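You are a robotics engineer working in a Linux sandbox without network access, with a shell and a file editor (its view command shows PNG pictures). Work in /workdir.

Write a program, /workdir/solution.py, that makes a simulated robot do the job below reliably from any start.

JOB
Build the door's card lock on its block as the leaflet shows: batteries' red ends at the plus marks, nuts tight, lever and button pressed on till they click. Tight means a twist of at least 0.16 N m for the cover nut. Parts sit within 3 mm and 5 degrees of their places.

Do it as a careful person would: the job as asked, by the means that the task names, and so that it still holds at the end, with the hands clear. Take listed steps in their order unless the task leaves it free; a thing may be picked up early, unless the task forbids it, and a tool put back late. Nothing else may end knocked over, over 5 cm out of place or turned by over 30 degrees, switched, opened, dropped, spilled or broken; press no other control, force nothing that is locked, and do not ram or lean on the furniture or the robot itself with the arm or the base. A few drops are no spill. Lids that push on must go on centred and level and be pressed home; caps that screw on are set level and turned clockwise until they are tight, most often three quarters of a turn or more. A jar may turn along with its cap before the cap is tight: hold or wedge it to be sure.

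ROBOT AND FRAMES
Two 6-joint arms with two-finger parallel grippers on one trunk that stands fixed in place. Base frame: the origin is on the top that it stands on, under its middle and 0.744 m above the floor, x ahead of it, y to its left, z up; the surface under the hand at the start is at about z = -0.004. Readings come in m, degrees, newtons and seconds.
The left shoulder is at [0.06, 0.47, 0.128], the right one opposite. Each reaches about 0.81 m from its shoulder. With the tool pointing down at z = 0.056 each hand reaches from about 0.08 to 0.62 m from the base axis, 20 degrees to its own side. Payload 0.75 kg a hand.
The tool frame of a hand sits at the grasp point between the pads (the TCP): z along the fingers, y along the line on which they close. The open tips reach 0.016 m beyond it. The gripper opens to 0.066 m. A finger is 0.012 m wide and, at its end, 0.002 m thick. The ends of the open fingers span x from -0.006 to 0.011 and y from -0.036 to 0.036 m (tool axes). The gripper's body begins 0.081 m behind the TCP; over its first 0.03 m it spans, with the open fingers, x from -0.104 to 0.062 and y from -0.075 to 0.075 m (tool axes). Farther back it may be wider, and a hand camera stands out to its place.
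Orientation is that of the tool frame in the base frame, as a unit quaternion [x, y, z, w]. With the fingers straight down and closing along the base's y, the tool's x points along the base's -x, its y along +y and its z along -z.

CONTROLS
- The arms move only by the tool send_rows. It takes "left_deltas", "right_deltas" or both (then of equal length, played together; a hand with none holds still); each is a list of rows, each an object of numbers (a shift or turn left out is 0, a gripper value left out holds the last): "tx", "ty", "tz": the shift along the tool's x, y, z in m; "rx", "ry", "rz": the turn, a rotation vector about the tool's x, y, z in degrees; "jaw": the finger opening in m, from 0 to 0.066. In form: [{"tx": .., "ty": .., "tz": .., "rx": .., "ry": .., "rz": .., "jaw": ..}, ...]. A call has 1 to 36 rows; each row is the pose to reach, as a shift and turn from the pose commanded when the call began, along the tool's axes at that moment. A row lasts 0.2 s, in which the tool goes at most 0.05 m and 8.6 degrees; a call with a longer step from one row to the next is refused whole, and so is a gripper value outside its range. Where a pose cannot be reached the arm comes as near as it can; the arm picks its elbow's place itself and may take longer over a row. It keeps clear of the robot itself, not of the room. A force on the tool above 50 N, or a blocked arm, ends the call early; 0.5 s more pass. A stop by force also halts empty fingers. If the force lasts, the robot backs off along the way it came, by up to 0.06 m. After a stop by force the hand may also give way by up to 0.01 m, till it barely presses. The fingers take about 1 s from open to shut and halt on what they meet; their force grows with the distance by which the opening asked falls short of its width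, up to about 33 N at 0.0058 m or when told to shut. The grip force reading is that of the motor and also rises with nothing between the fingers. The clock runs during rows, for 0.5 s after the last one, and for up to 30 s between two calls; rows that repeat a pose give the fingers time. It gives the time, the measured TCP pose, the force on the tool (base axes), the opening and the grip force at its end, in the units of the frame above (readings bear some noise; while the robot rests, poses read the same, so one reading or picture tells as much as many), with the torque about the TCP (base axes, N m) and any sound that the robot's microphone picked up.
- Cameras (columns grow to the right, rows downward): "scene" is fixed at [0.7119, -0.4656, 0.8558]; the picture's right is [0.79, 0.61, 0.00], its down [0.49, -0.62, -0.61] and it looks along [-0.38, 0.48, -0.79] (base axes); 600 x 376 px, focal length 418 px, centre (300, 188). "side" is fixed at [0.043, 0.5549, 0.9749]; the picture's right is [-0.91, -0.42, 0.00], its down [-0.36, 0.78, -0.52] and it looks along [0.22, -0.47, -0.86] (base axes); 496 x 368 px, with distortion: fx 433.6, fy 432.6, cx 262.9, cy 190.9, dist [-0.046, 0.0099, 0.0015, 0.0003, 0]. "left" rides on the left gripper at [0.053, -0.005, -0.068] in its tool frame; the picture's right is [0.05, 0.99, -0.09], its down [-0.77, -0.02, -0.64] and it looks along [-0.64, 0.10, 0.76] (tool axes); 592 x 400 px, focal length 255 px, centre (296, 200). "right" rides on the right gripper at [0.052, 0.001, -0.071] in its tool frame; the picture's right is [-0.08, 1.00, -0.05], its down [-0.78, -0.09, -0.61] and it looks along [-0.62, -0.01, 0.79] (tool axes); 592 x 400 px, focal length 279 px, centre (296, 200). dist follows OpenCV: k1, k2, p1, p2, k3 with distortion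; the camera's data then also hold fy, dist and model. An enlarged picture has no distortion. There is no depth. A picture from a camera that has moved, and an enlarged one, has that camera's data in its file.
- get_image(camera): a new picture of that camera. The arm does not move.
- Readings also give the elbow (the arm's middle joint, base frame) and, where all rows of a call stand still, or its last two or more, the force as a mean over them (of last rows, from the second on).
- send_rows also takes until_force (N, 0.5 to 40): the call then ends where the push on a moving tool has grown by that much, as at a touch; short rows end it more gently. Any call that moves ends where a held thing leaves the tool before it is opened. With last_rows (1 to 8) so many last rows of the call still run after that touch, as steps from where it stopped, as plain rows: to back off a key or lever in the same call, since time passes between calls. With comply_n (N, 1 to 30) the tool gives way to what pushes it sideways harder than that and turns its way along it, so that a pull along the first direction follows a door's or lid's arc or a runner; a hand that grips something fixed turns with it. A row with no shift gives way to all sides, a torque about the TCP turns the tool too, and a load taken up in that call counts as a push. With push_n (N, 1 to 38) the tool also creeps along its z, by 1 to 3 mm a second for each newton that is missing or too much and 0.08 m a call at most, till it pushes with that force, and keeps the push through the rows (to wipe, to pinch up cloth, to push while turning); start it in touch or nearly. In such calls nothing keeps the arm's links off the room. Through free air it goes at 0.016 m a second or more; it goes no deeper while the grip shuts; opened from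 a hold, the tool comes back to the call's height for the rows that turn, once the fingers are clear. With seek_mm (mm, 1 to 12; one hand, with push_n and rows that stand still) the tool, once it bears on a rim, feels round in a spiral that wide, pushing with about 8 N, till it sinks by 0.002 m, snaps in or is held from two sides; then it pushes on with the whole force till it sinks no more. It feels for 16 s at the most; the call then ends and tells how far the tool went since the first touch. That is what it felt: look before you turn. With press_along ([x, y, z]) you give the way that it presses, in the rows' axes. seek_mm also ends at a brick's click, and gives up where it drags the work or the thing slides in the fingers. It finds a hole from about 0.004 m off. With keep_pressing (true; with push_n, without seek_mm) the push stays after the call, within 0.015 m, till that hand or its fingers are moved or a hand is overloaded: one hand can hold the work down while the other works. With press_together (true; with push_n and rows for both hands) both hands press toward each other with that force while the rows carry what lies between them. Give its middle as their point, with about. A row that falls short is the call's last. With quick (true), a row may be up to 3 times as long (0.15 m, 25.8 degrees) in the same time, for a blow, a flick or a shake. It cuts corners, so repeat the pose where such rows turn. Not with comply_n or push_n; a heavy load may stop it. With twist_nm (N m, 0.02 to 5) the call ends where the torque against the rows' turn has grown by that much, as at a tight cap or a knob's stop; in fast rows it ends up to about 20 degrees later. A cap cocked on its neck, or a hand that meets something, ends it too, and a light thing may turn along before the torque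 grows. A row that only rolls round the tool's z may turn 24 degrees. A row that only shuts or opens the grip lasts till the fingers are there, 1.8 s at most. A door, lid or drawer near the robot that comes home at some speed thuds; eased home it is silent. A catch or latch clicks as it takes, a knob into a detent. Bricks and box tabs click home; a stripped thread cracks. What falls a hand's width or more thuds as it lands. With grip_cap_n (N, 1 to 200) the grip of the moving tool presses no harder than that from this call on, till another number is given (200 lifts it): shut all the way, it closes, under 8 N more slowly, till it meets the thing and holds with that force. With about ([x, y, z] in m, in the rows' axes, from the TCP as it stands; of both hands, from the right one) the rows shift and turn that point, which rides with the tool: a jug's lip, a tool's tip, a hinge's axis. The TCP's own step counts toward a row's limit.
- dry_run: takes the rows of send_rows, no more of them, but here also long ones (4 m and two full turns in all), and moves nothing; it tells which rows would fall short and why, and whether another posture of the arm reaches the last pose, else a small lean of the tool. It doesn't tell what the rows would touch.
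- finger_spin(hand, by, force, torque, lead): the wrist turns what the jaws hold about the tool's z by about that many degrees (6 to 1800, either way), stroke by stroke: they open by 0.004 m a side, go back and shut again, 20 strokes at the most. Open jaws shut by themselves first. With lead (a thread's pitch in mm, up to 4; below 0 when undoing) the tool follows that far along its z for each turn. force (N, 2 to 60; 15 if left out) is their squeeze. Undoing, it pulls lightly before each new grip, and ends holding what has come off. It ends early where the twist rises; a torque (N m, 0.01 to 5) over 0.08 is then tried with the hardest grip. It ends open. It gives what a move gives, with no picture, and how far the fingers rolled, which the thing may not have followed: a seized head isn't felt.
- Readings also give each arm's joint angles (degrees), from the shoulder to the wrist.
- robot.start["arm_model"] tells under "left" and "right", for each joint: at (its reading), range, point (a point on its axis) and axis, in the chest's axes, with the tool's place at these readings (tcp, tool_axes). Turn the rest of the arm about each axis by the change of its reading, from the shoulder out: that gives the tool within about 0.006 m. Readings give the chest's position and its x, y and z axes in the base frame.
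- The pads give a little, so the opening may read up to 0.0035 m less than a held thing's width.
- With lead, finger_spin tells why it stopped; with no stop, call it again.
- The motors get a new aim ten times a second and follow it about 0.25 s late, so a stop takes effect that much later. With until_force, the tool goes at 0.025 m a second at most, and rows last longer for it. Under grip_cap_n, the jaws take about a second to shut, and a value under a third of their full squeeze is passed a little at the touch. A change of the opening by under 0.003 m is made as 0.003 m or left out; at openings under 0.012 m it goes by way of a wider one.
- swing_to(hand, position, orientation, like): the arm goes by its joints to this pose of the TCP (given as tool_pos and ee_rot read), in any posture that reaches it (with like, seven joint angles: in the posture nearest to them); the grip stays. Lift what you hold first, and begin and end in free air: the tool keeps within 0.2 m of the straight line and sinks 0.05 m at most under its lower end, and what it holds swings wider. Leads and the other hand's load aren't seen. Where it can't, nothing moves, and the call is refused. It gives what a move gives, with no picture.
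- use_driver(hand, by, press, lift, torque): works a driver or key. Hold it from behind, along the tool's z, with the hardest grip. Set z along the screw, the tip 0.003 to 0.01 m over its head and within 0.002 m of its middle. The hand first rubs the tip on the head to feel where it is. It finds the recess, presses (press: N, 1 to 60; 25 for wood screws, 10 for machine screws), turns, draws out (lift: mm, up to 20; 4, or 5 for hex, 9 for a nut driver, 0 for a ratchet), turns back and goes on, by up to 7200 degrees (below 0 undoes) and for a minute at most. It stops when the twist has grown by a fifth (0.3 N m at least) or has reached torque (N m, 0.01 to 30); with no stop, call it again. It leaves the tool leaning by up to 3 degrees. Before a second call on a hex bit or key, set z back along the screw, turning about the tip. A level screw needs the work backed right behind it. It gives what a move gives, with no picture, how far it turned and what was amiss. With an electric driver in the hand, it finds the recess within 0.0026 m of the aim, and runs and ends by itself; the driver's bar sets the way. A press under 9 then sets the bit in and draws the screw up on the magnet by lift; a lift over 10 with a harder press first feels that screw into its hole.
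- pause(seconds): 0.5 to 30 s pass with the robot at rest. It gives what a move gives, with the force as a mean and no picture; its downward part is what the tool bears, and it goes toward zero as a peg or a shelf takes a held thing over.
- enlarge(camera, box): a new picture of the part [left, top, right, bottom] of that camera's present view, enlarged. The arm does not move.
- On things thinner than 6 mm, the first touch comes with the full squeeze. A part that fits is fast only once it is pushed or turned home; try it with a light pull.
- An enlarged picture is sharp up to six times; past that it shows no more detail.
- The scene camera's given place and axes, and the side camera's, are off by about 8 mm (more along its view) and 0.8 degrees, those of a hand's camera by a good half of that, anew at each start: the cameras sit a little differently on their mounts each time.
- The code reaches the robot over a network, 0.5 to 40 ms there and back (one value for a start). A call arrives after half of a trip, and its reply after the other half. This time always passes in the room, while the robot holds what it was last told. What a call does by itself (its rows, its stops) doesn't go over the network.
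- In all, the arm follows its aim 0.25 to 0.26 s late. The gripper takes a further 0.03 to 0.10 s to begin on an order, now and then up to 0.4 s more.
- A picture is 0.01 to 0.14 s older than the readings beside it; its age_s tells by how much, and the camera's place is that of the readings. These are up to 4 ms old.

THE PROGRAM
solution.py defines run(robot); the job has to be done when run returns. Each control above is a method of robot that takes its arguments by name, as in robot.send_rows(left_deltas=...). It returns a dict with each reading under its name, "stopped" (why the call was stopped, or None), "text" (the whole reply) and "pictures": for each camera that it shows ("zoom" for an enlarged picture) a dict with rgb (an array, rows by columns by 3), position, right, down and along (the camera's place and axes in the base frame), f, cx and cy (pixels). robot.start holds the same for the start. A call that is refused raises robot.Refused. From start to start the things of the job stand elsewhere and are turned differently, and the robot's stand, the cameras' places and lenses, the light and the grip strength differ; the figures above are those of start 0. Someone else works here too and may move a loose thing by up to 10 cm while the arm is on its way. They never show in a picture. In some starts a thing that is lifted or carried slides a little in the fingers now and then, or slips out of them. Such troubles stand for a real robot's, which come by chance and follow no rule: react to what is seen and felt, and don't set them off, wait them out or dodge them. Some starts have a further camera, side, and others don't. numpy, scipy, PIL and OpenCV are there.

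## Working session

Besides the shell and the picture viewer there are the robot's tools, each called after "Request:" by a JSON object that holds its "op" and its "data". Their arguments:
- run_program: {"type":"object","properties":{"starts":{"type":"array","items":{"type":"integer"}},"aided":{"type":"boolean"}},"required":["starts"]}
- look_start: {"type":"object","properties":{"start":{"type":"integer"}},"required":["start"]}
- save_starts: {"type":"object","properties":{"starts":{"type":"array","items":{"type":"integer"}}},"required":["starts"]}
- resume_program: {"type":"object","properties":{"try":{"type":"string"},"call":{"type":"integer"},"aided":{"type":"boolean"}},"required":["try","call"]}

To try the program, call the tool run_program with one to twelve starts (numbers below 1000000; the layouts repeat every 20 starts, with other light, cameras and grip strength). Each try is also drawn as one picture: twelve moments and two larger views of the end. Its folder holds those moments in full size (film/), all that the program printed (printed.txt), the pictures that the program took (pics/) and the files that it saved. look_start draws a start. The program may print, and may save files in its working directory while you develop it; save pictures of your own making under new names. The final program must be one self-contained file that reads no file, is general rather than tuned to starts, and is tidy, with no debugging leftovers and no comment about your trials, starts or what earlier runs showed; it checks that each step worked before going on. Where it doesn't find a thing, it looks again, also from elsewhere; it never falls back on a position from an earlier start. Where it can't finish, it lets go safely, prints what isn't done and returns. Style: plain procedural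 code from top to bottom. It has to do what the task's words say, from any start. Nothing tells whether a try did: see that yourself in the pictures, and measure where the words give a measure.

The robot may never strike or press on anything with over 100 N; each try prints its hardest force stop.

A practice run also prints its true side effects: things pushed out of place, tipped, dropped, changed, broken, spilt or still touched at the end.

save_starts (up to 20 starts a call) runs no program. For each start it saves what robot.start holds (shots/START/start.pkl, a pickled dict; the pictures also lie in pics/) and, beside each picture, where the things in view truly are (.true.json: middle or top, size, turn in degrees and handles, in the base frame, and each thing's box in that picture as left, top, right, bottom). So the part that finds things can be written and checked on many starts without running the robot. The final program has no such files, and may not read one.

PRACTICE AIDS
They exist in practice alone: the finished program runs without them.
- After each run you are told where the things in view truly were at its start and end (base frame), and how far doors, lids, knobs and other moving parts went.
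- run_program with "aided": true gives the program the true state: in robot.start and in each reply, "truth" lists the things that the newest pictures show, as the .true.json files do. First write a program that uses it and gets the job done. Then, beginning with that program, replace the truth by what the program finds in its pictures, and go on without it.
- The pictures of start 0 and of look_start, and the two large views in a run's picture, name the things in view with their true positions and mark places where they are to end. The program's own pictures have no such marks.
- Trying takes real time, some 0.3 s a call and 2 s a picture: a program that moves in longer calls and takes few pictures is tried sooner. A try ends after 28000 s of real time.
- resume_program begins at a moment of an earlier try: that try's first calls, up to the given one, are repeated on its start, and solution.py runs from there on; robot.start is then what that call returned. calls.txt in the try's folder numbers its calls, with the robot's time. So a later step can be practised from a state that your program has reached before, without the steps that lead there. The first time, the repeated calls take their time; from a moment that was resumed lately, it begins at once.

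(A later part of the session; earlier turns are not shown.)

```bash
cd /workdir && cat src/a_geom.py src/b_shape.py src/c_fit.py
```

```text
"""Builds the card lock on its block, step by step as the leaflet shows."""
import functools

import cv2
import numpy as np
from scipy.optimize import least_squares
from scipy.spatial.transform import Rotation

MM = 0.001
EX, EY, EZ = np.eye(3)


# ---------------------------------------------------------------- geometry

def unit(v):
    return v / np.maximum(np.linalg.norm(v, axis=-1, keepdims=True), 1e-12)


def turn(axis, degrees):
    """The pose that turns by so many degrees about an axis through the origin."""
    T = np.eye(4)
    T[:3, :3] = cv2.Rodrigues(unit(np.asarray(axis, float)) * np.radians(degrees))[0]
    return T


def shift(x, y=None, z=None):
    T = np.eye(4)
    T[:3, 3] = x if y is None else (x, y, z)
    return T


def frame(rotation, position):
    T = np.eye(4)
    T[:3, :3], T[:3, 3] = rotation, position
    return T


def inverse(T):
    return frame(T[:3, :3].T, -T[:3, :3].T @ T[:3, 3])


def carry(T, points):
    return np.asarray(points) @ T[:3, :3].T + T[:3, 3]


def nudge(T, step):
    """T shifted by step[:3] and turned about its own origin by step[3:] (radians), both in the outer frame."""
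    return frame(cv2.Rodrigues(np.asarray(step[3:], float))[0] @ T[:3, :3], T[:3, 3] + step[:3])


def gap(A, B):
    """The step that nudges pose A to pose B."""
    return np.r_[B[:3, 3] - A[:3, 3], Rotation.from_matrix(B[:3, :3] @ A[:3, :3].T).as_rotvec()]


def angle(a, b):
    return np.degrees(np.arccos(np.clip(unit(a) @ unit(b), -1, 1)))


def heading(v):
    return np.degrees(np.arctan2(v[1], v[0]))


def wrap(degrees, period=360):
    return (degrees + period / 2) % period - period / 2


def lean(a, b):
    """The smallest turn that takes direction a to direction b."""
    axis = np.cross(a, b)
    return turn(axis if np.linalg.norm(axis) > 1e-9 else np.cross(a, [0.6, 0.8, 0.01]), angle(a, b))


# ---------------------------------------------------------------- shapes
# A shape is a list of pieces.  A piece has edge samples, each a row of: point, direction, the normals of the two
# faces that meet there, radius of rounding.  A solid piece also has the planes that bound it.  Sizes in mm.

def edge_rows(points, along, normal_a, normal_b, radius):
    rows = np.zeros((len(points), 13))
    rows[:, 0:3], rows[:, 3:6], rows[:, 6:9], rows[:, 9:12] = np.asarray(points) * MM, along, normal_a, normal_b
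    rows[:, 12] = radius * MM
    return rows


def line(a, b, normal_a, normal_b, radius=0.0):
    a, b = np.asarray(a, float), np.asarray(b, float)
    length = np.linalg.norm(b - a)
    n = int(np.clip(3.2 * np.sqrt(np.round(length)), 2, 60))
    points = a + np.outer((np.arange(n) + 0.7) / (n + 0.4), b - a)
    return edge_rows(points, unit(b - a), normal_a, normal_b, radius)


def rim(corners, z, face=EZ, radius=0.0, flat=False):
    """The edges round a face, corners given anticlockwise; flat for a print or a hole on the face."""
    rows = []
    for a, b in zip(corners, np.roll(corners, -1, 0)):
        out = unit(np.array([b[1] - a[1], a[0] - b[0], 0.0]))
        rows.append(line((*a, z), (*b, z), face, face if flat else out, radius))
    return np.vstack(rows)


def ring(x, y, size, z, face=EZ, radius=0.0, flat=False):
    n = int(10 * np.sqrt(np.round(size + 2 * radius)))
    a = np.arange(n) * 2 * np.pi / n
    out = np.c_[np.cos(a), np.sin(a), 0 * a]
    return edge_rows(out * size / 2 + (x, y, z), np.cross(EZ, out), face, face if flat else out, radius)


def rectangle(x, y, length, width):
    return np.array([[1, -1], [1, 1], [-1, 1], [-1, -1]]) * (length / 2, width / 2) + (x, y)


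def prism_planes(normals, reach, z0, z1):
    sides = np.c_[normals, np.zeros(len(normals)), np.asarray(reach) * MM]
    return np.vstack([sides, [0, 0, 1, z1 * MM], [0, 0, -1, -z0 * MM]])


def box(x, y, length, width, z0, z1, radius=0.0, rims='top bottom sides'):
    corners = rectangle(x, y, length - 2 * radius, width - 2 * radius)
    sides = np.array([-EY, EX, EY, -EX, -EY])
    rows = [np.zeros((0, 13))]
    if 'top' in rims:
        rows.append(rim(corners, z1 - radius, EZ, radius))
    if 'bottom' in rims:
        rows.append(rim(corners, z0 + radius, -EZ, radius))
    if 'sides' in rims:
        rows += [line((*c, z0 + radius), (*c, z1 - radius), sides[i], sides[i + 1], radius) for i, c in enumerate(corners)]
    reach = sides[:4, :2] @ (x, y) + np.array([width, length, width, length]) / 2
    return {'edges': np.vstack(rows), 'planes': prism_planes(sides[:4, :2], reach, z0, z1), 'slack': 0.3 + 0.6 * radius}


def disc(x, y, size, z0, z1, radius=0.0, rims='top bottom'):
    rows = [line((x, y, z0 + radius), (x, y, z1 - radius), 0, 0, side * size / 2) for side in (1, -1)]
    if 'top' in rims:
        rows.append(ring(x, y, size - 2 * radius, z1 - radius, EZ, radius))
    if 'bottom' in rims:
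        rows.append(ring(x, y, size - 2 * radius, z0 + radius, -EZ, radius))
    a = np.arange(12) * np.pi / 6
    sides = np.c_[np.cos(a), np.sin(a)]
    return {'edges': np.vstack(rows), 'planes': prism_planes(sides, sides @ (x, y) + size * 0.483, z0, z1),
            'slack': 0.2 + 0.6 * radius}


def toothed(size, root, teeth, tip_share, foot_share, z):
    """The top edge of a wheel with flat-topped teeth, one of them on the x axis."""
    a = (np.arange(teeth)[:, None] + np.array([-foot_share, -tip_share, tip_share, foot_share]) / 2) * 2 * np.pi / teeth
    corners = (np.stack([np.cos(a), np.sin(a)], -1) * np.array([root, size, size, root])[:, None] / 2).reshape(-1, 2)
    ends = np.roll(corners, -1, 0)
    along = unit(np.c_[ends - corners, np.zeros(len(ends))])
    return mark(edge_rows(np.c_[(corners + ends) / 2, np.full(len(ends), z)], along, EZ, EZ, 0))


def wedge(foot, head, edges=range(12)):
    """The solid between two rings of four corners each.  Edges 0-3 join the rings, 4-7 lie round the foot, 8-11 the head."""
    corners = np.array([*foot, *head], float)
    faces = [(i, (i + 1) % 4, (i + 1) % 4 + 4, i + 4) for i in range(4)] + [(0, 1, 2, 3), (4, 5, 6, 7)]
    middles = np.array([corners[list(face)].mean(0) for face in faces])
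    normals = unit(np.array([np.cross(corners[c] - corners[a], corners[d] - corners[b]) for a, b, c, d in faces]))
    normals *= np.sign(((middles - corners.mean(0)) * normals).sum(1))[:, None]
    joins = [(i, i + 4, i, (i - 1) % 4) for i in range(4)] + [(i + k, (i + 1) % 4 + k, i, 4 + k // 4) for k in (0, 4) for i in range(4)]
    rows = [line(corners[a], corners[b], normals[c], normals[d]) for a, b, c, d in (joins[i] for i in edges)]
    return {'edges': np.vstack([np.zeros((0, 13)), *rows]), 'planes': np.c_[normals, (middles * normals).sum(1) * MM], 'slack': 0.6}


def mark(edges):
    return {'edges': edges}


def round_hole(x, y, size, z, face=EZ):
    return mark(ring(x, y, size, z, face, flat=True))


def band(size, z):
    """A line drawn round a cylinder."""
    rows = ring(0, 0, size, z)
    rows[:, 6:9] = rows[:, 9:12]
    return mark(rows)


def patch(x, y, length, width, z, face=EZ):
    return mark(rim(rectangle(x, y, length, width), z, face, flat=True))


def moved(piece, T):
    edges = piece['edges'].copy()
    edges[:, :12] = (edges[:, :12].reshape(-1, 3) @ T[:3, :3].T).reshape(-1, 12)
    edges[:, :3] += T[:3, 3]
    piece = dict(piece, edges=edges)
    if 'planes' in piece:
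        normals = piece['planes'][:, :3] @ T[:3, :3].T
        piece['planes'] = np.c_[normals, piece['planes'][:, 3] + normals @ T[:3, 3]]
    return piece


def shape(*pieces):
    solids = [p for p in pieces if 'planes' in p]
    planes = np.tile([0, 0, 0, 1.0], (len(solids), max([len(p['planes']) for p in solids], default=1), 1))
    for i, p in enumerate(solids):
        planes[i, :len(p['planes'])] = p['planes']
    edges = np.vstack([p['edges'] for p in pieces])
    points = edges[:, :3] + edges[:, 12:] * unit(edges[:, 6:9] + edges[:, 9:12])
    middle = (points.min(0) + points.max(0)) / 2
    return {'pieces': pieces, 'edges': edges, 'points': points, 'planes': planes, 'middle': middle,
            'slack': np.array([p['slack'] * MM for p in solids]), 'radius': np.linalg.norm(points - middle, axis=1).max()}


def joined(placed):
    """One shape of several, each given with its pose."""
    return shape(*[moved(piece, pose) for body, pose in placed for piece in body['pieces']])


def outside(points, body):
    """Roughly how far each point lies outside the body."""
    return (body['planes'][..., :3] @ points.T - body['planes'][..., 3:]).max(1).min(0)


def clearance(body, pose, obstacles, enough=0.03):
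    """Roughly the least distance from a body to obstacles (shape, pose), up to enough."""
    for other, place in obstacles:
        T = inverse(place) @ pose
        if np.linalg.norm(carry(T, body['middle']) - other['middle']) < body['radius'] + other['radius'] + enough:
            enough = min(enough, outside(carry(T, body['points']), other).min(), outside(carry(inverse(T), other['points']), body).min())
    return enough


def hidden(points, eye, body, margin=0.0):
    """Which points the body hides from the eye, all in the body's frame."""
    normals, reach = body['planes'][..., :3], body['planes'][..., 3] - body['slack'][:, None] + margin
    at_eye = (normals @ eye - reach)[..., None]
    at_point = normals @ points.T - reach[..., None]
    cross = at_eye / (at_eye - at_point + 1e-15)
    enter = np.where(at_eye > 0, np.where(at_point > 0, 2, cross), 0).max(1)
    leave = np.where((at_eye <= 0) & (at_point > 0), cross, 1).min(1)
    return (enter < leave).any(0)


def outline(body, eye):
    """The body's edges as seen from the eye: points, directions and which samples show."""
    rows = body['edges']
    points, along, normal_a, normal_b, radius = rows[:, 0:3], rows[:, 3:6], rows[:, 6:9], rows[:, 9:12], rows[:, 12]
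    sight = eye - points
    sight -= along * (sight * along).sum(1, keepdims=True)
    far = np.maximum(np.linalg.norm(sight, axis=1), 1e-6)
    sight /= far[:, None]
    facing_a, facing_b = (normal_a * sight).sum(1), (normal_b * sight).sum(1)
    out = np.cross(along, sight)
    out *= np.where((out * (normal_a + normal_b)).sum(1) < 0, -1, 1)[:, None]
    rod = ~normal_a.any(1)
    shows = np.where(radius == 0, np.maximum(facing_a, facing_b) > 0.03, rod | (facing_a * facing_b < 0))
    shows &= far > 1.2 * np.abs(radius)
    graze = np.clip(radius / far, -1, 1)
    points = points + radius[:, None] * (out * np.sqrt(1 - graze ** 2)[:, None] + sight * graze[:, None])
    shows[shows] = ~hidden(points[shows], eye, body)
    return points, along, shows


# ---------------------------------------------------------------- fitting shapes to pictures

def prepare(picture):
    """A picture made ready for edge work, its tones in proportion to the light."""
    tones = (picture['rgb'].astype(np.float32) / 255) ** 2
    return {'rgb': picture['rgb'], 'tones': cv2.GaussianBlur(tones, (0, 0), 0.8), 'f': picture['f'],
            'centre': np.array([picture['cx'] - 0.5, picture['cy'] - 0.5])}


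def project(picture, points):
    return picture['centre'] + picture['f'] * points[..., :2] / np.maximum(points[..., 2:], 1e-4)


def sample(image, where):
    where = where.astype(np.float32)
    return cv2.remap(image, where[..., 0], where[..., 1], cv2.INTER_LINEAR, borderMode=cv2.BORDER_REPLICATE)


def seen_edges(body, pose, screens=()):
    """Edge samples that neither the body nor a screen (shape, pose, margin) hides; poses in the camera's frame."""
    points, along, shows = outline(body, inverse(pose)[:3, 3])
    for other, place, margin in screens:
        back = inverse(place)
        shows[shows] = ~hidden(carry(back @ pose, points[shows]), back[:3, 3], other, margin)
    return points[shows], along[shows], np.flatnonzero(shows)


def in_picture(picture, points, along, border=3):
    """Pixel places and pixel normals of edge samples (camera frame), and which of them lie in the picture."""
    at = project(picture, points)
    way = along[:, :2] - points[:, :2] * along[:, 2:] / np.maximum(points[:, 2:], 1e-4)
    size = np.array(picture['tones'].shape[1::-1])
    inside = (points[:, 2] > 0.01) & (at > border).all(1) & (at < size - 1 - border).all(1)
    return at, unit(way[:, ::-1] * (1, -1)), inside & (np.linalg.norm(way, axis=1) > 0.15)


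def find_steps(picture, at, normal, reach):
    """For each sample the three clearest steps in tone along its normal: their offsets (pixels) and clearness (0..1)."""
    offsets = np.arange(-reach - 2, reach + 3)
    comb = at[:, None] + offsets[None, :, None] * normal[:, None]
    side = (normal[:, ::-1] * (1.5, -1.5))[:, None]
    left, middle, right = (sample(picture['tones'], comb + k * side) for k in (-1, 0, 1))
    tones = (left + middle + right) / 3
    slope = np.linalg.norm(tones[:, 2:] - tones[:, :-2], axis=2)
    skew = np.linalg.norm(right - left, axis=2)[:, 2:-2] / 1.5
    before, peak, after = slope[:, :-2], slope[:, 1:-1], slope[:, 2:]
    faint = 0.02 * (tones[:, 2:-2].mean(2) + 0.0016) ** 1.5
    clear = peak ** 2 / (peak ** 2 + faint + 6 * skew ** 2) * ((peak >= before) & (peak > after))
    exact = offsets[2:-2] + (after - before) / np.maximum(4 * peak - 2 * before - 2 * after, 1e-6)
    best = np.argsort(-clear * (1 - 0.3 * np.abs(offsets[2:-2]) / reach), 1)[:, :3]
    return np.take_along_axis(exact, best, 1), np.take_along_axis(clear, best, 1)


def match_edges(pictures, body, pose, screens, reach):
    """Pairs each seen edge sample with planes through the eye on which it may lie.  reach is in metres."""
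    points, along, index = seen_edges(body, pose, screens)
    placed, along = carry(pose, points), along @ pose[:3, :3].T
    free, found = np.ones(len(points), bool), []
    for picture in sorted(pictures, key=lambda p: -p['f']):
        at, normal, use = in_picture(picture, placed, along)
        use &= free
        free &= ~use
        if use.any():
            pixel = placed[use, 2] / picture['f']
            offset, clear = find_steps(picture, at[use], normal[use], int(np.clip(reach / np.median(pixel), 3, 40)))
            level = (((at[use] - picture['centre']) * normal[use]).sum(1)[:, None] + offset) / picture['f']
            found.append((points[use], normal[use], level, clear, pixel, index[use]))
    return [np.concatenate(column) for column in zip(*found)] if found else None


def misfit(matches, pose, width):
    """Each sample's distance from its likeliest step (m), its weight, and how the distance changes with the pose."""
    points, normal, level, clear, pixel, _ = matches
    placed = carry(pose, points)
    distance = (normal * placed[:, :2]).sum(1)[:, None] - level * placed[:, 2:]
    width = np.maximum(width, 0.9 * pixel)[:, None]
    weight = clear / (1 + (distance / width) ** 2) ** 2
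    rows, best = np.arange(len(points)), weight.argmax(1)
    slope = np.c_[normal, -level[rows, best]]
    return distance[rows, best], weight[rows, best], np.c_[slope, np.cross(placed - pose[:3, 3], slope)]


def stiffness(across, along, twist, tilt, axis=EZ, pivot=np.zeros(3)):
    """How firmly a pose is expected: within so many mm across and along an axis, and degrees about it and away from it.

    The pivot, given from the pose's origin, is the point that the shifts refer to."""
    part = np.outer(axis, axis)
    K, lever = np.zeros((6, 6)), np.eye(6)
    K[:3, :3] = part / (along * MM) ** 2 + (np.eye(3) - part) / (across * MM) ** 2
    K[3:, 3:] = part / np.radians(twist) ** 2 + (np.eye(3) - part) / np.radians(tilt) ** 2
    lever[:3, 3:] = np.cross(np.eye(3), pivot).T
    return lever.T @ K @ lever


def fit(pictures, body, pose, screens=(), reach=3 * MM, prior=None, expected=None):
    """Draws a pose (camera frame) onto the edges in pictures from one viewpoint.

    Gives the pose, the share of its edges that were found, and how firmly they fix it."""
    prior = stiffness(20, 20, 20, 20) if prior is None else prior
    expected = pose if expected is None else expected
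    weight, firmness = np.zeros(1), np.zeros((6, 6))
    for width in np.geomspace(reach / 2, 0.15 * MM, 4):
        matches = match_edges(pictures, body, pose, screens, 2.2 * width)
        if matches is None or len(matches[0]) < 12:
            return pose, 0.0, np.zeros((6, 6))
        noise = np.maximum(2.5 * matches[4], 1.5 * width)
        for _ in range(5):
            distance, weight, slope = misfit(matches, pose, width)
            pull = slope.T * (weight / noise ** 2)
            firmness = pull @ slope
            pose = nudge(pose, np.linalg.solve(firmness + prior, prior @ gap(pose, expected) - pull @ distance))
    return pose, misfit(matches, pose, 0.35 * MM)[1].mean(), firmness


def flatten(picture, ground, half, cell):
    """The picture's tones on a square of the ground plane (its pose in the camera's frame), and where there are any."""
    n = int(half / cell)
    from_cells = np.c_[ground[:3, :2] * cell, carry(ground, (-n * cell, -n * cell, 0))]
    warp = np.array([[picture['f'], 0, picture['centre'][0]], [0, picture['f'], picture['centre'][1]], [0, 0, 1]]) @ from_cells
    blur = 0.4 * cell * picture['f'] / max(ground[2, 3], 0.03)
    tones = cv2.GaussianBlur(picture['tones'], (0, 0), blur) if blur > 0.6 else picture['tones']
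    flags, size = cv2.INTER_LINEAR | cv2.WARP_INVERSE_MAP, (2 * n + 1, 2 * n + 1)
    covered = cv2.warpPerspective(np.ones(tones.shape[:2], np.float32), warp, size, flags=flags)
    return cv2.warpPerspective(tones, warp, size, flags=flags, borderMode=cv2.BORDER_REPLICATE), covered > 0.99


def grain(tones, covered):
    """The direction of the edges at each place, as a vector at twice their angle and up to 1 long."""
    tones = np.sqrt(np.sqrt(tones + 0.0004))
    gx, gy = cv2.Sobel(tones, -1, 1, 0, scale=0.25), cv2.Sobel(tones, -1, 0, 1, scale=0.25)
    moments = np.dstack([(gx * gx - gy * gy).sum(2), 2 * (gx * gy).sum(2), (gx * gx + gy * gy).sum(2)])
    moments = cv2.GaussianBlur(moments, (0, 0), 0.6)
    return cv2.GaussianBlur(moments[..., :2] / (moments[..., 2:] + 0.05 ** 2) * covered[..., None], (0, 0), 0.7)


def cast(points, along, ground, cell):
    """Edge samples (camera frame) thrown onto the ground plane: their cells and their grain."""
    back = inverse(ground)
    eye, ends = back[:3, 3], carry(back, np.stack([points, points + along * 1e-4]))
    ends = (eye + (ends - eye) * (eye[2] / np.maximum(eye[2] - ends[..., 2:], 1e-3)))[..., :2] / cell
    way = unit(ends[1] - ends[0])
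    return np.round(ends[0]).astype(int), np.c_[way[:, 1] ** 2 - way[:, 0] ** 2, -2 * way[:, 0] * way[:, 1]]


def match_grain(field, cells, pattern, n):
    """How well the pattern at these cells fits the field, for every shift of up to n cells from its middle."""
    middle = len(field) // 2
    keep = (np.abs(cells) <= middle - n).all(1)
    if keep.sum() < 8:
        return np.zeros((2 * n + 1, 2 * n + 1), np.float32)
    cells, low, high = cells[keep], cells[keep].min(0), cells[keep].max(0)
    stamp = np.zeros((*(high - low + 1)[::-1], 2), np.float32)
    np.add.at(stamp, tuple((cells - low).T[::-1]), pattern[keep] / len(cells))
    window = field[middle - n + low[1]:middle + n + high[1] + 1, middle - n + low[0]:middle + n + high[0] + 1]
    return cv2.matchTemplate(window, stamp, cv2.TM_CCORR)


def search(picture, body, poses, ground, radius, cell, screens=(), keep=4):
    """The best few of these poses (camera frame), each slid by up to radius along the ground plane."""
    stamps = []
    for pose in poses:
        points, along, _ = seen_edges(body, pose, screens)
        points, along = carry(pose, points), along @ pose[:3, :3].T
        use = in_picture(picture, points, along, -0.5 * radius * picture['f'] / max(pose[2, 3], 0.05))[2]
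        if use.sum() >= 8:
            stamps.append((pose, *cast(points[use], along[use], ground, cell)))
    if not stamps:
        return []
    n = int(radius / cell)
    half = min(max(np.abs(cells).max() for _, cells, _ in stamps) + n + 2, 450) * cell
    field, peaks = grain(*flatten(picture, ground, half, cell)), []
    for pose, cells, pattern in stamps:
        score = match_grain(field, cells, pattern, n)
        rows, columns = np.nonzero(score >= cv2.dilate(score, np.ones((5, 5), np.uint8)))
        for i in np.argsort(-score[rows, columns])[:keep]:
            slide = ground[:3, :2] @ (columns[i] - n, rows[i] - n) * cell
            peaks.append((score[rows[i], columns[i]], shift(slide) @ pose))
    return sorted(peaks, key=lambda peak: -peak[0])[:keep]
```

```bash
cd /workdir && cat src/d_parts.py src/e_arm.py
```

```text
# ---------------------------------------------------------------- the lock's parts and the work board
# The block's frame has its origin on the middle of the steel plate, x towards the battery end and the label at -y.
# Each part's frame sits at its foot and is turned as the part is in the finished lock.

BOARD_TOP, TABLE_TOP, COVER_TOP = -46, -57, 29
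SPINDLE_X, BOLT_X, STUD_X, HOLDER_X, SLOT_PITCH, SPINDLE_DEPTH = -55, -102, 136, 87, 17.8, 20


def pin(x, y, size, height, tip, foot=0):
    return [disc(x, y, size, foot, height - 2, rims='' if foot else 'bottom'), round_hole(x, y, tip, height)]


BLOCK = shape(
    box(0, 0, 340, 110, BOARD_TOP, -2, 1.5, 'top sides'), box(0, 0, 292.1, 55.1, -2, 0, 0, 'top'),
    patch(SPINDLE_X, 0, 8.7, 8.7, 0), *pin(BOLT_X, 0, 5.9, 38, 3.6),
    *[p for x in (-STUD_X, STUD_X) for p in [disc(x, 0, 8.9, 0, 26), *pin(x, 0, 4.9, 39, 3, 26)]],
    *[p for x, y in ((-12, 14), (-12, -14), (24, 18), (24, -18), (53.5, 0), (120.5, 0)) for p in pin(x, y, 3.9, 9, 1.6)])
BOARD = shape(box(0, -61, 780, 327, TABLE_TOP, BOARD_TOP))
TABLE = shape(box(0, 0, 3000, 3000, TABLE_TOP - 40, TABLE_TOP, 0, 'bottom'))
FIXTURES = shape(
    box(-240, 48, 32, 32, BOARD_TOP, BOARD_TOP + 22), box(-315, -176, 12, 28, BOARD_TOP, BOARD_TOP + 22),
    *[box(x, y + side, 6, 3, BOARD_TOP, BOARD_TOP + 3) for x in (225, 263) for y in (-52, -1, 49) for side in (-7.5, 7.5)])
LEAFLET = shape(moved(box(0, 25, 426, 50, 0, 302), shift(0, 110 * MM, TABLE_TOP * MM) @ turn(EX, -30)))
ROBOT_FEET = shape(disc(0, 0, 120, -20, 60), *[p for y in (470, -470) for p in (box(55, y, 215, 210, -20, 24), disc(60, y, 150, 0, 190))])


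def holder_shape():
    pieces = [box(0, 0, 54.4, 54, 0, 3.7, 0, 'bottom')]
    for side in (1, -1):
        pieces += [box(side * 27.25, 0, 2.6, 54.1, 0, 15.4), box(0, side * 26.2, 52, 1.7, 0, 10.3, 0, 'top'),
                   box(0, side * 8.9, 52, 2.45, 0, 10.1, 0, 'top'), box(side * 33.2, 0, 9.2, 15.2, 0, 3.3, 0, 'top'),
                   round_hole(side * 33.5, 0, 6, 3.3)]
    for y, plus in ((SLOT_PITCH, 17.2), (0, -17.2), (-SLOT_PITCH, 17.2)):
        pieces += [patch(plus, y, 13.5, 11.2, 3.8), patch(-plus, y, 8.4, 2.2, 3.8)]
    return shape(*pieces)


def grip(width, low, height, yaws, x=0, y=0):
    """A way to hold a part: the fingers close at these yaws, bear on it at this height and reach down to low."""
    return {'width': width * MM, 'low': low * MM, 'at': np.array([x, y, height]) * MM, 'yaws': yaws}


ALONG, ACROSS, ROUND = (0, 180), (90, 270), tuple(np.arange(0, 360, 15))

# period: the turn about z that leaves a part as it was, 0 for any.  middle: its middle (mm).
PARTS = {
    'spindle': {
        'body': shape(box(0, 0, 7.7, 7.7, 0, 68, 0, 'sides bottom'), patch(0, 0, 7.3, 7.3, 68)),
        'period': 90, 'middle': (0, 0, 34), 'tips': (90,), 'grips': [grip(8, 50, 58, ALONG + ACROSS)]},
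    'cassette': {
        'body': shape(disc(0, 0, 43.8, 0, 11.2, rims='bottom'), round_hole(0, 0, 42.5, 12), patch(0, 0, 8.7, 8.7, 12)),
        'period': 90, 'middle': (0, 0, 6), 'overhangs': (16, 24, 32), 'weight': 0.8, 'grips': [grip(44, 2, 7, ROUND)]},
    'bush': {
        'body': shape(disc(0, 0, 24, 0, 13), round_hole(0, 0, 6.85, 13)),
        'period': 0, 'middle': (0, 0, 6.5), 'tips': (90,), 'overhangs': (30, 42), 'grips': [grip(24, 2.5, 8, ROUND)]},
    'wheel': {
        'body': shape(disc(0, 0, 31, 0, 12, rims=''), toothed(32.1, 28.15, 16, 0.26, 0.75, 12), patch(0, 0, 8.7, 8.7, 12)),
        'period': 90, 'middle': (0, 0, 6), 'overhangs': (23, 33), 'grips': [grip(31, 2, 7, tuple(np.arange(11.25, 360, 22.5)))]},
    'motor': {
        'body': shape(box(0, 0, 21.8, 39.8, 0, 5.8), box(0, 0, 21.8, 18.8, 5.9, 21, 3.85), round_hole(0, 14.05, 5.65, 5.8),
                      round_hole(0, -14.05, 5.65, 5.8)),
        'period': 180, 'middle': (0, 0, 10.5), 'overhangs': (18, 30), 'grips': [grip(19, 10, 14.5, ALONG), grip(22, 8, 13.5, ACROSS)]},
    'circuit': {
        'body': shape(box(0, 0, 35.6, 47.7, 0, 4), box(-2, 0, 18, 22, 4, 17, 1), box(13.5, 0, 6.8, 17.8, 4, 10.9),
                      round_hole(0, 18, 5.9, 4), round_hole(0, -18, 5.9, 4),
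                      *[patch(x, y, 4.1, 2.1, 4.9) for x in (-14, -8, 10) for y in (-20, -15, 15, 20)]),
        'period': 360, 'middle': (0, 0, 8.5), 'overhangs': (14, 23), 'grips': [grip(22, 7, 12, ALONG, -2)]},
    'holder': {
        'body': holder_shape(), 'period': 360, 'middle': (0, 0, 7.7), 'overhangs': (11, 18), 'grips': [grip(54, 2, 6.5, ALONG)]},
    'battery': {
        'body': shape(*[moved(p, shift(0, 0, 7 * MM) @ turn(EY, 90)) for p in (disc(0, 0, 14, -25, 23.9), band(14, 12))]),
        'period': 360, 'middle': (0, 0, 7), 'overhangs': (16,), 'grips': [grip(14, 3.5, 7, ALONG)]},
    'cover': {
        'body': shape(box(0, 0, 300.2, 63.1, 0, 30.8), box(29, 0, 82, 36, 30.5, 41.8, 3.1), round_hole(-STUD_X, 0, 6.4, 30.8),
                      round_hole(STUD_X, 0, 6.4, 30.8), round_hole(BOLT_X, 0, 8.8, 30.8), round_hole(SPINDLE_X, 0, 13.3, 30.8)),
        'period': 360, 'middle': (0, 0, 21), 'weight': 4.5, 'grips': [grip(36, 32.5, 36.5, ALONG, 4)]},
    'nut': {
        'body': shape(disc(0, 0, 19.8, 0, 14.2, rims='bottom'), toothed(20.1, 19.15, 24, 0.26, 0.8, 14.2), round_hole(0, 0, 17.85, 14.2),
                      round_hole(0, 0, 5.6, 0, -EZ)),
        'period': 0, 'middle': (0, 0, 8.5), 'tips': (90, 126), 'overhangs': (36,), 'grips': [grip(20, 3, 8.5, ROUND)]},
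    'lever': {
        'body': shape(disc(0, 0, 41.4, 0, 4), disc(0, 0, 23.8, 7.5, 22, rims='bottom'), box(0, -44.8, 20.2, 110.6, 21.8, 35.4, 3.1)),
        'period': 360, 'middle': (0, -39.5, 18), 'tips': (8, 16, 23), 'weight': 1.5, 'least': 0.25, 'grips': [grip(20, 23, 29, ACROSS, 0, -22)]},
    'button': {
        'body': shape(disc(0, 0, 21.9, 0, 12, rims='bottom'), disc(0, 0, 25.8, 12.5, 22.7, 1.5), round_hole(0, 0, 6.6, 0, -EZ)),
        'period': 0, 'middle': (0, 0, 11.5), 'tips': (80,), 'overhangs': (32,), 'grips': [grip(26, 10, 17, ROUND)]},
}


def finger_pieces(opening, sections, edges=range(12)):
    """Both fingers in the tool's frame, from their sections: x from and to, y from and to beyond the pad, z."""
    pieces = []
    for side in (1, -1):
        rings = [(np.array([[x1, y0, z], [x0, y0, z], [x0, y1, z], [x1, y1, z]]) + (0, opening / 2 / MM, 0)) * (1, side, 1)
                 for x0, x1, y0, y1, z in sections]
        pieces += [wedge(a, b, edges) for a, b in zip(rings, rings[1:])]
    return pieces


FINGER = ((-1.2, 8.65, 0, 1.5, 16), (-14.4, 15.7, 3.7, 17.6, -20), (-21, 19, 7, 33, -42), (-24, 25, 8, 27, -62))


@functools.lru_cache(maxsize=None)
def hand_bulk(millimetres):
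    """The fingers at this opening with their pads, the gripper's body, its camera and the wrist."""
    fingers = finger_pieces(millimetres * MM, ((-6, 9, 0, 2, 16), (-15, 17, 0, 19, -20), (-22, 22, 0, 34, -42), (-30, 30, 0, 40, -81)))
    return shape(*fingers, box(-21, 0, 174, 158, -150, -77), box(55, 0, 36, 50, -90, -58), disc(0, 0, 90, -250, -150))


def step(kind, x, y, z, entry, yaw=0, **more):
    """A step of the leaflet: where the part's foot ends up (mm), and how far above that it meets its pin or hole."""
    return {'kind': kind, 'seat': shift(x * MM, y * MM, z * MM) @ turn(EZ, yaw), 'entry': entry * MM, 'hover': (entry + 20) * MM, **more}


STEPS = [
    step('spindle', SPINDLE_X, 0, -SPINDLE_DEPTH, SPINDLE_DEPTH),
    step('cassette', SPINDLE_X, 0, 0, 68 - SPINDLE_DEPTH, on='spindle'),
    step('bush', BOLT_X, 0, 0, 38),
    step('wheel', SPINDLE_X, 0, 12, 56 - SPINDLE_DEPTH, on='spindle'),
    step('motor', -12, 0, 0, 9),
    step('circuit', 24, 0, 0, 9),
    step('holder', HOLDER_X, 0, 0, 9),
    *[step('battery', HOLDER_X, side * SLOT_PITCH, 3, 9, 0 if side else 180, on='holder', short=4 * MM, top=14 * MM, bite=2.5 * MM) for side in (0, 1, -1)],
    step('cover', 0, 0, -2, 24, hover=72 * MM, first_view=2),
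    *[step('nut', side * STUD_X, 0, COVER_TOP, 10, tilts=(0,), bite=0) for side in (1, -1)],
    step('lever', SPINDLE_X, 0, COVER_TOP, 39 - SPINDLE_DEPTH, on='spindle', top=35.5 * MM, forces=(3,)),
    step('button', BOLT_X, 0, COVER_TOP, 9, top=23 * MM, forces=(3,))]

# ---------------------------------------------------------------- the arms

UPPER_ARM, FOREARM, HAND_LENGTH, ELBOW_SET = np.hypot(0.06, 0.3), 0.3, 0.1997, np.degrees(np.arctan2(0.06, 0.3))
JOINT_LOW, JOINT_HIGH = np.array([-170, -100, 8, -170, 8, -171]), np.array([170, 67, 174, 170, 122, 171])
LEAST_REVERSAL = np.array([0.04, 0.15, 0.15, 0.12, 0.12, 0.2])
JOINT_STIFFNESS = np.array([3.4, 3.5, 3.5, 1.4, 2.0, 1.0])  # N m per degree
DOWN = turn(EY, 180)
OPEN = 0.066


class Trouble(Exception):
    """A step went wrong in a way that calls for a fresh look and another attempt."""


def spin(axis, degrees):
    c, s = np.cos(np.radians(degrees)), np.sin(np.radians(degrees))
    return np.array([[c, -s, 0], [s, c, 0], [0, 0, 1]] if axis == 'z' else [[c, 0, s], [0, 1, 0], [-s, 0, c]])


def forward(arm, q):
    """The tool's pose that the robot reckons from six joint angles."""
    waist = spin('z', arm['sense'] * q[0])
    forearm = waist @ spin('y', q[1] + q[2])
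    tool = forearm @ spin('z', arm['sense'] * q[3]) @ spin('y', q[4]) @ spin('z', arm['sense'] * q[5])
    upper = waist @ spin('y', q[1] + ELBOW_SET)
    return frame(tool, arm['shoulder'] + upper[:, 2] * UPPER_ARM + forearm[:, 2] * FOREARM + tool[:, 2] * HAND_LENGTH)


def backward(arm, T):
    """The joint angles for a reckoned pose, elbow up; beyond reach, those of the stretched arm."""
    wrist = T[:3, 3] - T[:3, 2] * HAND_LENGTH - arm['shoulder']
    far, waist = np.linalg.norm(wrist), heading(wrist)
    line_of_sight = np.degrees(np.arccos(wrist[2] / far))
    upper, lower = (np.degrees(np.arccos(np.clip((a * a + far * far - b * b) / (2 * a * far), -1, 1)))
                    for a, b in ((UPPER_ARM, FOREARM), (FOREARM, UPPER_ARM)))
    rest = (spin('z', waist) @ spin('y', line_of_sight + lower)).T @ T[:3, :3]
    return np.array([arm['sense'] * waist, line_of_sight - upper - ELBOW_SET, upper + lower + ELBOW_SET,
                     arm['sense'] * heading(rest[:2, 2]), np.degrees(np.arccos(np.clip(rest[2, 2], -1, 1))),
                     arm['sense'] * heading((-rest[2, 0], rest[2, 1]))])


def tool_at(arm, q=None):
    """Where the tool truly is at these joint readings (by default the present ones)."""
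    return arm['trim'] @ shift(arm['base']) @ forward(arm, (arm['q'] if q is None else q) + arm['offsets'])


def joints_for(arm, T):
    return backward(arm, shift(-arm['base']) @ inverse(arm['trim']) @ T) - arm['offsets']


def joint_room(q):
    """How many degrees the joints are from their limits; a nearly stretched elbow counts as one."""
    return min((q - JOINT_LOW).min(), (JOINT_HIGH - q).min(), q[2] - 32)


def give(arm, q, force):
    """By how many degrees each joint gives way to a downward force on the tool."""
    heights = np.array([forward(arm, q + 0.1 * step)[2, 3] for step in np.eye(6)])
    return -force * (heights - forward(arm, q)[2, 3]) / np.radians(0.1) / JOINT_STIFFNESS


def softness(arm, q):
    """By how many degrees each joint sags under the arm and its load, and by how many its friction holds it back."""
    forearm = np.sin(np.radians(q[1] + q[2]))
    tool = forward(arm, q * (0, 1, 1, 1, 1, 1))[0, 2]
    elbow_load = FOREARM * forearm + 0.08 * tool
    shoulder_load = elbow_load + 1.3 * UPPER_ARM * np.sin(np.radians(q[1] + ELBOW_SET))
    sag = np.array([0, 2.1 * shoulder_load, 1.4 * elbow_load, 0, 0, 0]) + (give(arm, q, arm['load']) if arm['load'] else 0)
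    return sag, np.array([0.12, 0.1 + 0.55 * abs(sag[1]), 0.42, 0.15, 0.25, 0.15])


def new_arm(robot, name):
    start, picture = robot.start, robot.start['pictures'][name]
    side = 1 if name == 'left' else -1
    arm = {'robot': robot, 'name': name, 'side': side, 'sense': -side, 'shoulder': np.array([0.06, 0.47 * side, 0.128]),
           'offsets': np.zeros(6), 'base': np.zeros(3), 'trim': np.eye(4), 'held': None, 'load': 0, 'jaw': start[name + '_opening'],
           'lens': {key: picture[key] for key in ('f', 'cx', 'cy')}, 'size': np.array(picture['rgb'].shape[1::-1]),
           'lag': np.zeros((6, 2)), 'doubt': np.tile(np.diag([0.3, 0.1]) ** 2, (6, 1, 1)), 'way': np.zeros(6)}
    read(arm, start)
    axes = Rotation.from_matrix(np.column_stack([picture['right'], picture['down'], picture['along']])).as_matrix()
    arm['mount'] = inverse(forward(arm, arm['q'])) @ frame(axes, picture['position'])
    lose_track(arm)
    return arm


def read(arm, reply):
    name = arm['name']
    rough = forward(arm, np.delete(reply[name + '_joint angles'], 2))
    arm['q'] = backward(arm, frame(rough[:3, :3], reply[name + '_tool_pos']))
    arm['opening'], arm['force'] = reply[name + '_opening'], np.array(reply[name + '_force'])
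    return reply


def aim_for(arm, q, way):
    """The command that brings the joints to q when they come to it in these directions."""
    sag, friction = softness(arm, q)
    return q - sag - arm['lag'][:, 0] + way * (friction + arm['lag'][:, 1])


def lose_track(arm):
    """After the robot has changed its own command, reckons that command from the readings."""
    arm['command'] = aim_for(arm, arm['q'], arm['way'])
    arm['lost'] = True


def regain_track(arm):
    """In free air, gives the robot its command afresh, so that rows count from a known pose again."""
    arm['command'] = aim_for(arm, arm['q'], arm['way'])
    pose = forward(arm, arm['command'])
    try:
        read(arm, arm['robot'].swing_to(hand=arm['name'], position=pose[:3, 3].tolist(), like=np.insert(arm['q'], 2, 0).tolist(),
                                        orientation=Rotation.from_matrix(pose[:3, :3]).as_quat().tolist()))
        arm['lost'] = False
    except arm['robot'].Refused:
        arm['doubt'][:, 0, 0] += 0.3 ** 2


def learn_lag(arm, travel):
    """Updates each moved joint's sag and friction from where it came to rest (a small Kalman filter)."""
    surprise = aim_for(arm, arm['q'], arm['way']) - arm['command']
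    for j in np.flatnonzero(travel > 0):
        doubt, seen = arm['doubt'][j], np.array([1, -arm['way'][j]])
        doubt += np.diag([0.03, 0.01]) ** 2 * (1 + min(np.linalg.norm(travel), 60) / 3)
        gain = doubt @ seen / (seen @ doubt @ seen + 0.06 ** 2)
        arm['lag'][j] += gain * surprise[j]
        doubt -= np.outer(gain, seen @ doubt)


def rows_between(start, poses):
    """Rows, as send_rows takes them, from a commanded pose to further ones."""
    steps = [gap(np.eye(4), inverse(start) @ T) for T in poses]
    return [dict(zip(('tx', 'ty', 'tz', 'rx', 'ry', 'rz'), map(float, np.r_[s[:3], np.degrees(s[3:])]))) for s in steps]


def send(arm, rows, **options):
    try:
        return read(arm, arm['robot'].send_rows(**{arm['name'] + '_deltas': rows}, **options))
    except arm['robot'].Refused as refusal:
        raise Trouble(f'a move was refused ({refusal})')


def drive(arm, aims, **options):
    """Sends joint commands, a row each.  Gives the last reply."""
    for first in range(0, len(aims), 36):
        some = aims[first:first + 36]
        rows = rows_between(forward(arm, arm['command']), [forward(arm, aim) for aim in some])
        reply = send(arm, [dict(row, jaw=arm['jaw']) for row in rows], **options)
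        arm['command'] = some[-1]
        if reply['stopped']:
            lose_track(arm)
            break
    return reply


def ramp(start, end, pace=0.7):
    return list(np.linspace(start, end, 2 + int(np.abs(end - start).max() / pace))[1:])


def follow(arm, path, free=True):
    """Takes the joints through a list of readings, a row each, making up for their sag and friction.

    free says that nothing is touched on the way."""
    q, command, aims = arm['q'], arm['command'], []
    travel = np.abs(np.array(path) - q).max(0)
    stirred = travel > np.where((path[-1] - q) * arm['way'] < 0, LEAST_REVERSAL, 0.04)
    for goal in path:
        arm['way'] = np.where(stirred & (np.abs(goal - q) > 1e-3), np.sign(goal - q), arm['way'])
        aims = aims or ramp(command, np.where(stirred, aim_for(arm, q, arm['way']), command))
        aims.append(np.where(stirred, aim_for(arm, goal, arm['way']), command))
        q = goal
    reply = drive(arm, aims + aims[-1:])
    if free and not reply['stopped']:
        learn_lag(arm, travel * stirred)
    return reply


def press(arm, goal, force):
    """Aims for a pose, and so far beyond it with each joint that the tool bears straight down with about this force."""
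    q = joints_for(arm, goal)
    beyond = give(arm, q, force)
    arm['way'] = np.sign(np.round(q + beyond - arm['q'], 1))
    aim = aim_for(arm, q, arm['way']) + beyond
    return drive(arm, ramp(arm['command'], aim, 0.5) + [aim] * 2)


def relax(arm):
    """Takes all push off the tool, leaving it where it is."""
    arm['way'] = np.zeros(6)
    return drive(arm, ramp(arm['command'], aim_for(arm, arm['q'], arm['way']), 1.0))


def eased(count):
    """Shares of a way, one for each row, that start and end gently."""
    steps = np.minimum(np.minimum(np.arange(count) + 1, 0.6 * np.arange(count, 0, -1)), 2)
    return np.cumsum(steps) / steps.sum()


def straight(arm, goal, pace=0.012):
    """Joint readings along the straight line to a pose, at about pace metres a row."""
    start = tool_at(arm)
    step = gap(start, goal)
    count = int(max(np.linalg.norm(step[:3]) / pace, np.degrees(np.linalg.norm(step[3:])) / 4) * 1.2) + 2
    path = [joints_for(arm, nudge(start, step * share)) for share in eased(count)]
    if min(map(joint_room, path)) < min(joint_room(arm['q']), 0) - 3 or np.abs(np.diff([arm['q'], *path], axis=0)).max() > 25:
        raise Trouble('a pose is out of reach')
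    return path


def sweep(arm, start, goal):
    """Joint readings evenly from one posture to another."""
    poses = [forward(arm, start + (goal - start) * share) for share in np.linspace(0, 1, 7)]
    steps = np.array([gap(a, b) for a, b in zip(poses, poses[1:])])
    rows = 6 * max(np.linalg.norm(steps[:, :3], axis=1).max() / 0.03, np.degrees(np.linalg.norm(steps[:, 3:], axis=1).max()) / 6.5)
    return [start + (goal - start) * share for share in eased(int(rows) + 3)]


def glide(arm, goal, pace=0.012, free=True):
    return follow(arm, straight(arm, goal, pace), free)


def settle(arm, goal, within, pace=0.008):
    """Glides to a pose through free air, and again while the tool is farther from it than within (m)."""
    for _ in range(4):
        if glide(arm, goal, pace)['stopped']:
            raise Trouble('the hand met something')
        if np.linalg.norm(gap(tool_at(arm), goal)[:3] * (1, 1, 0.7)) < within:
            return


def set_jaw(arm, opening):
    arm['jaw'] = float(np.clip(opening, 0, OPEN))
    return send(arm, [{'jaw': arm['jaw']}] * 2)
```

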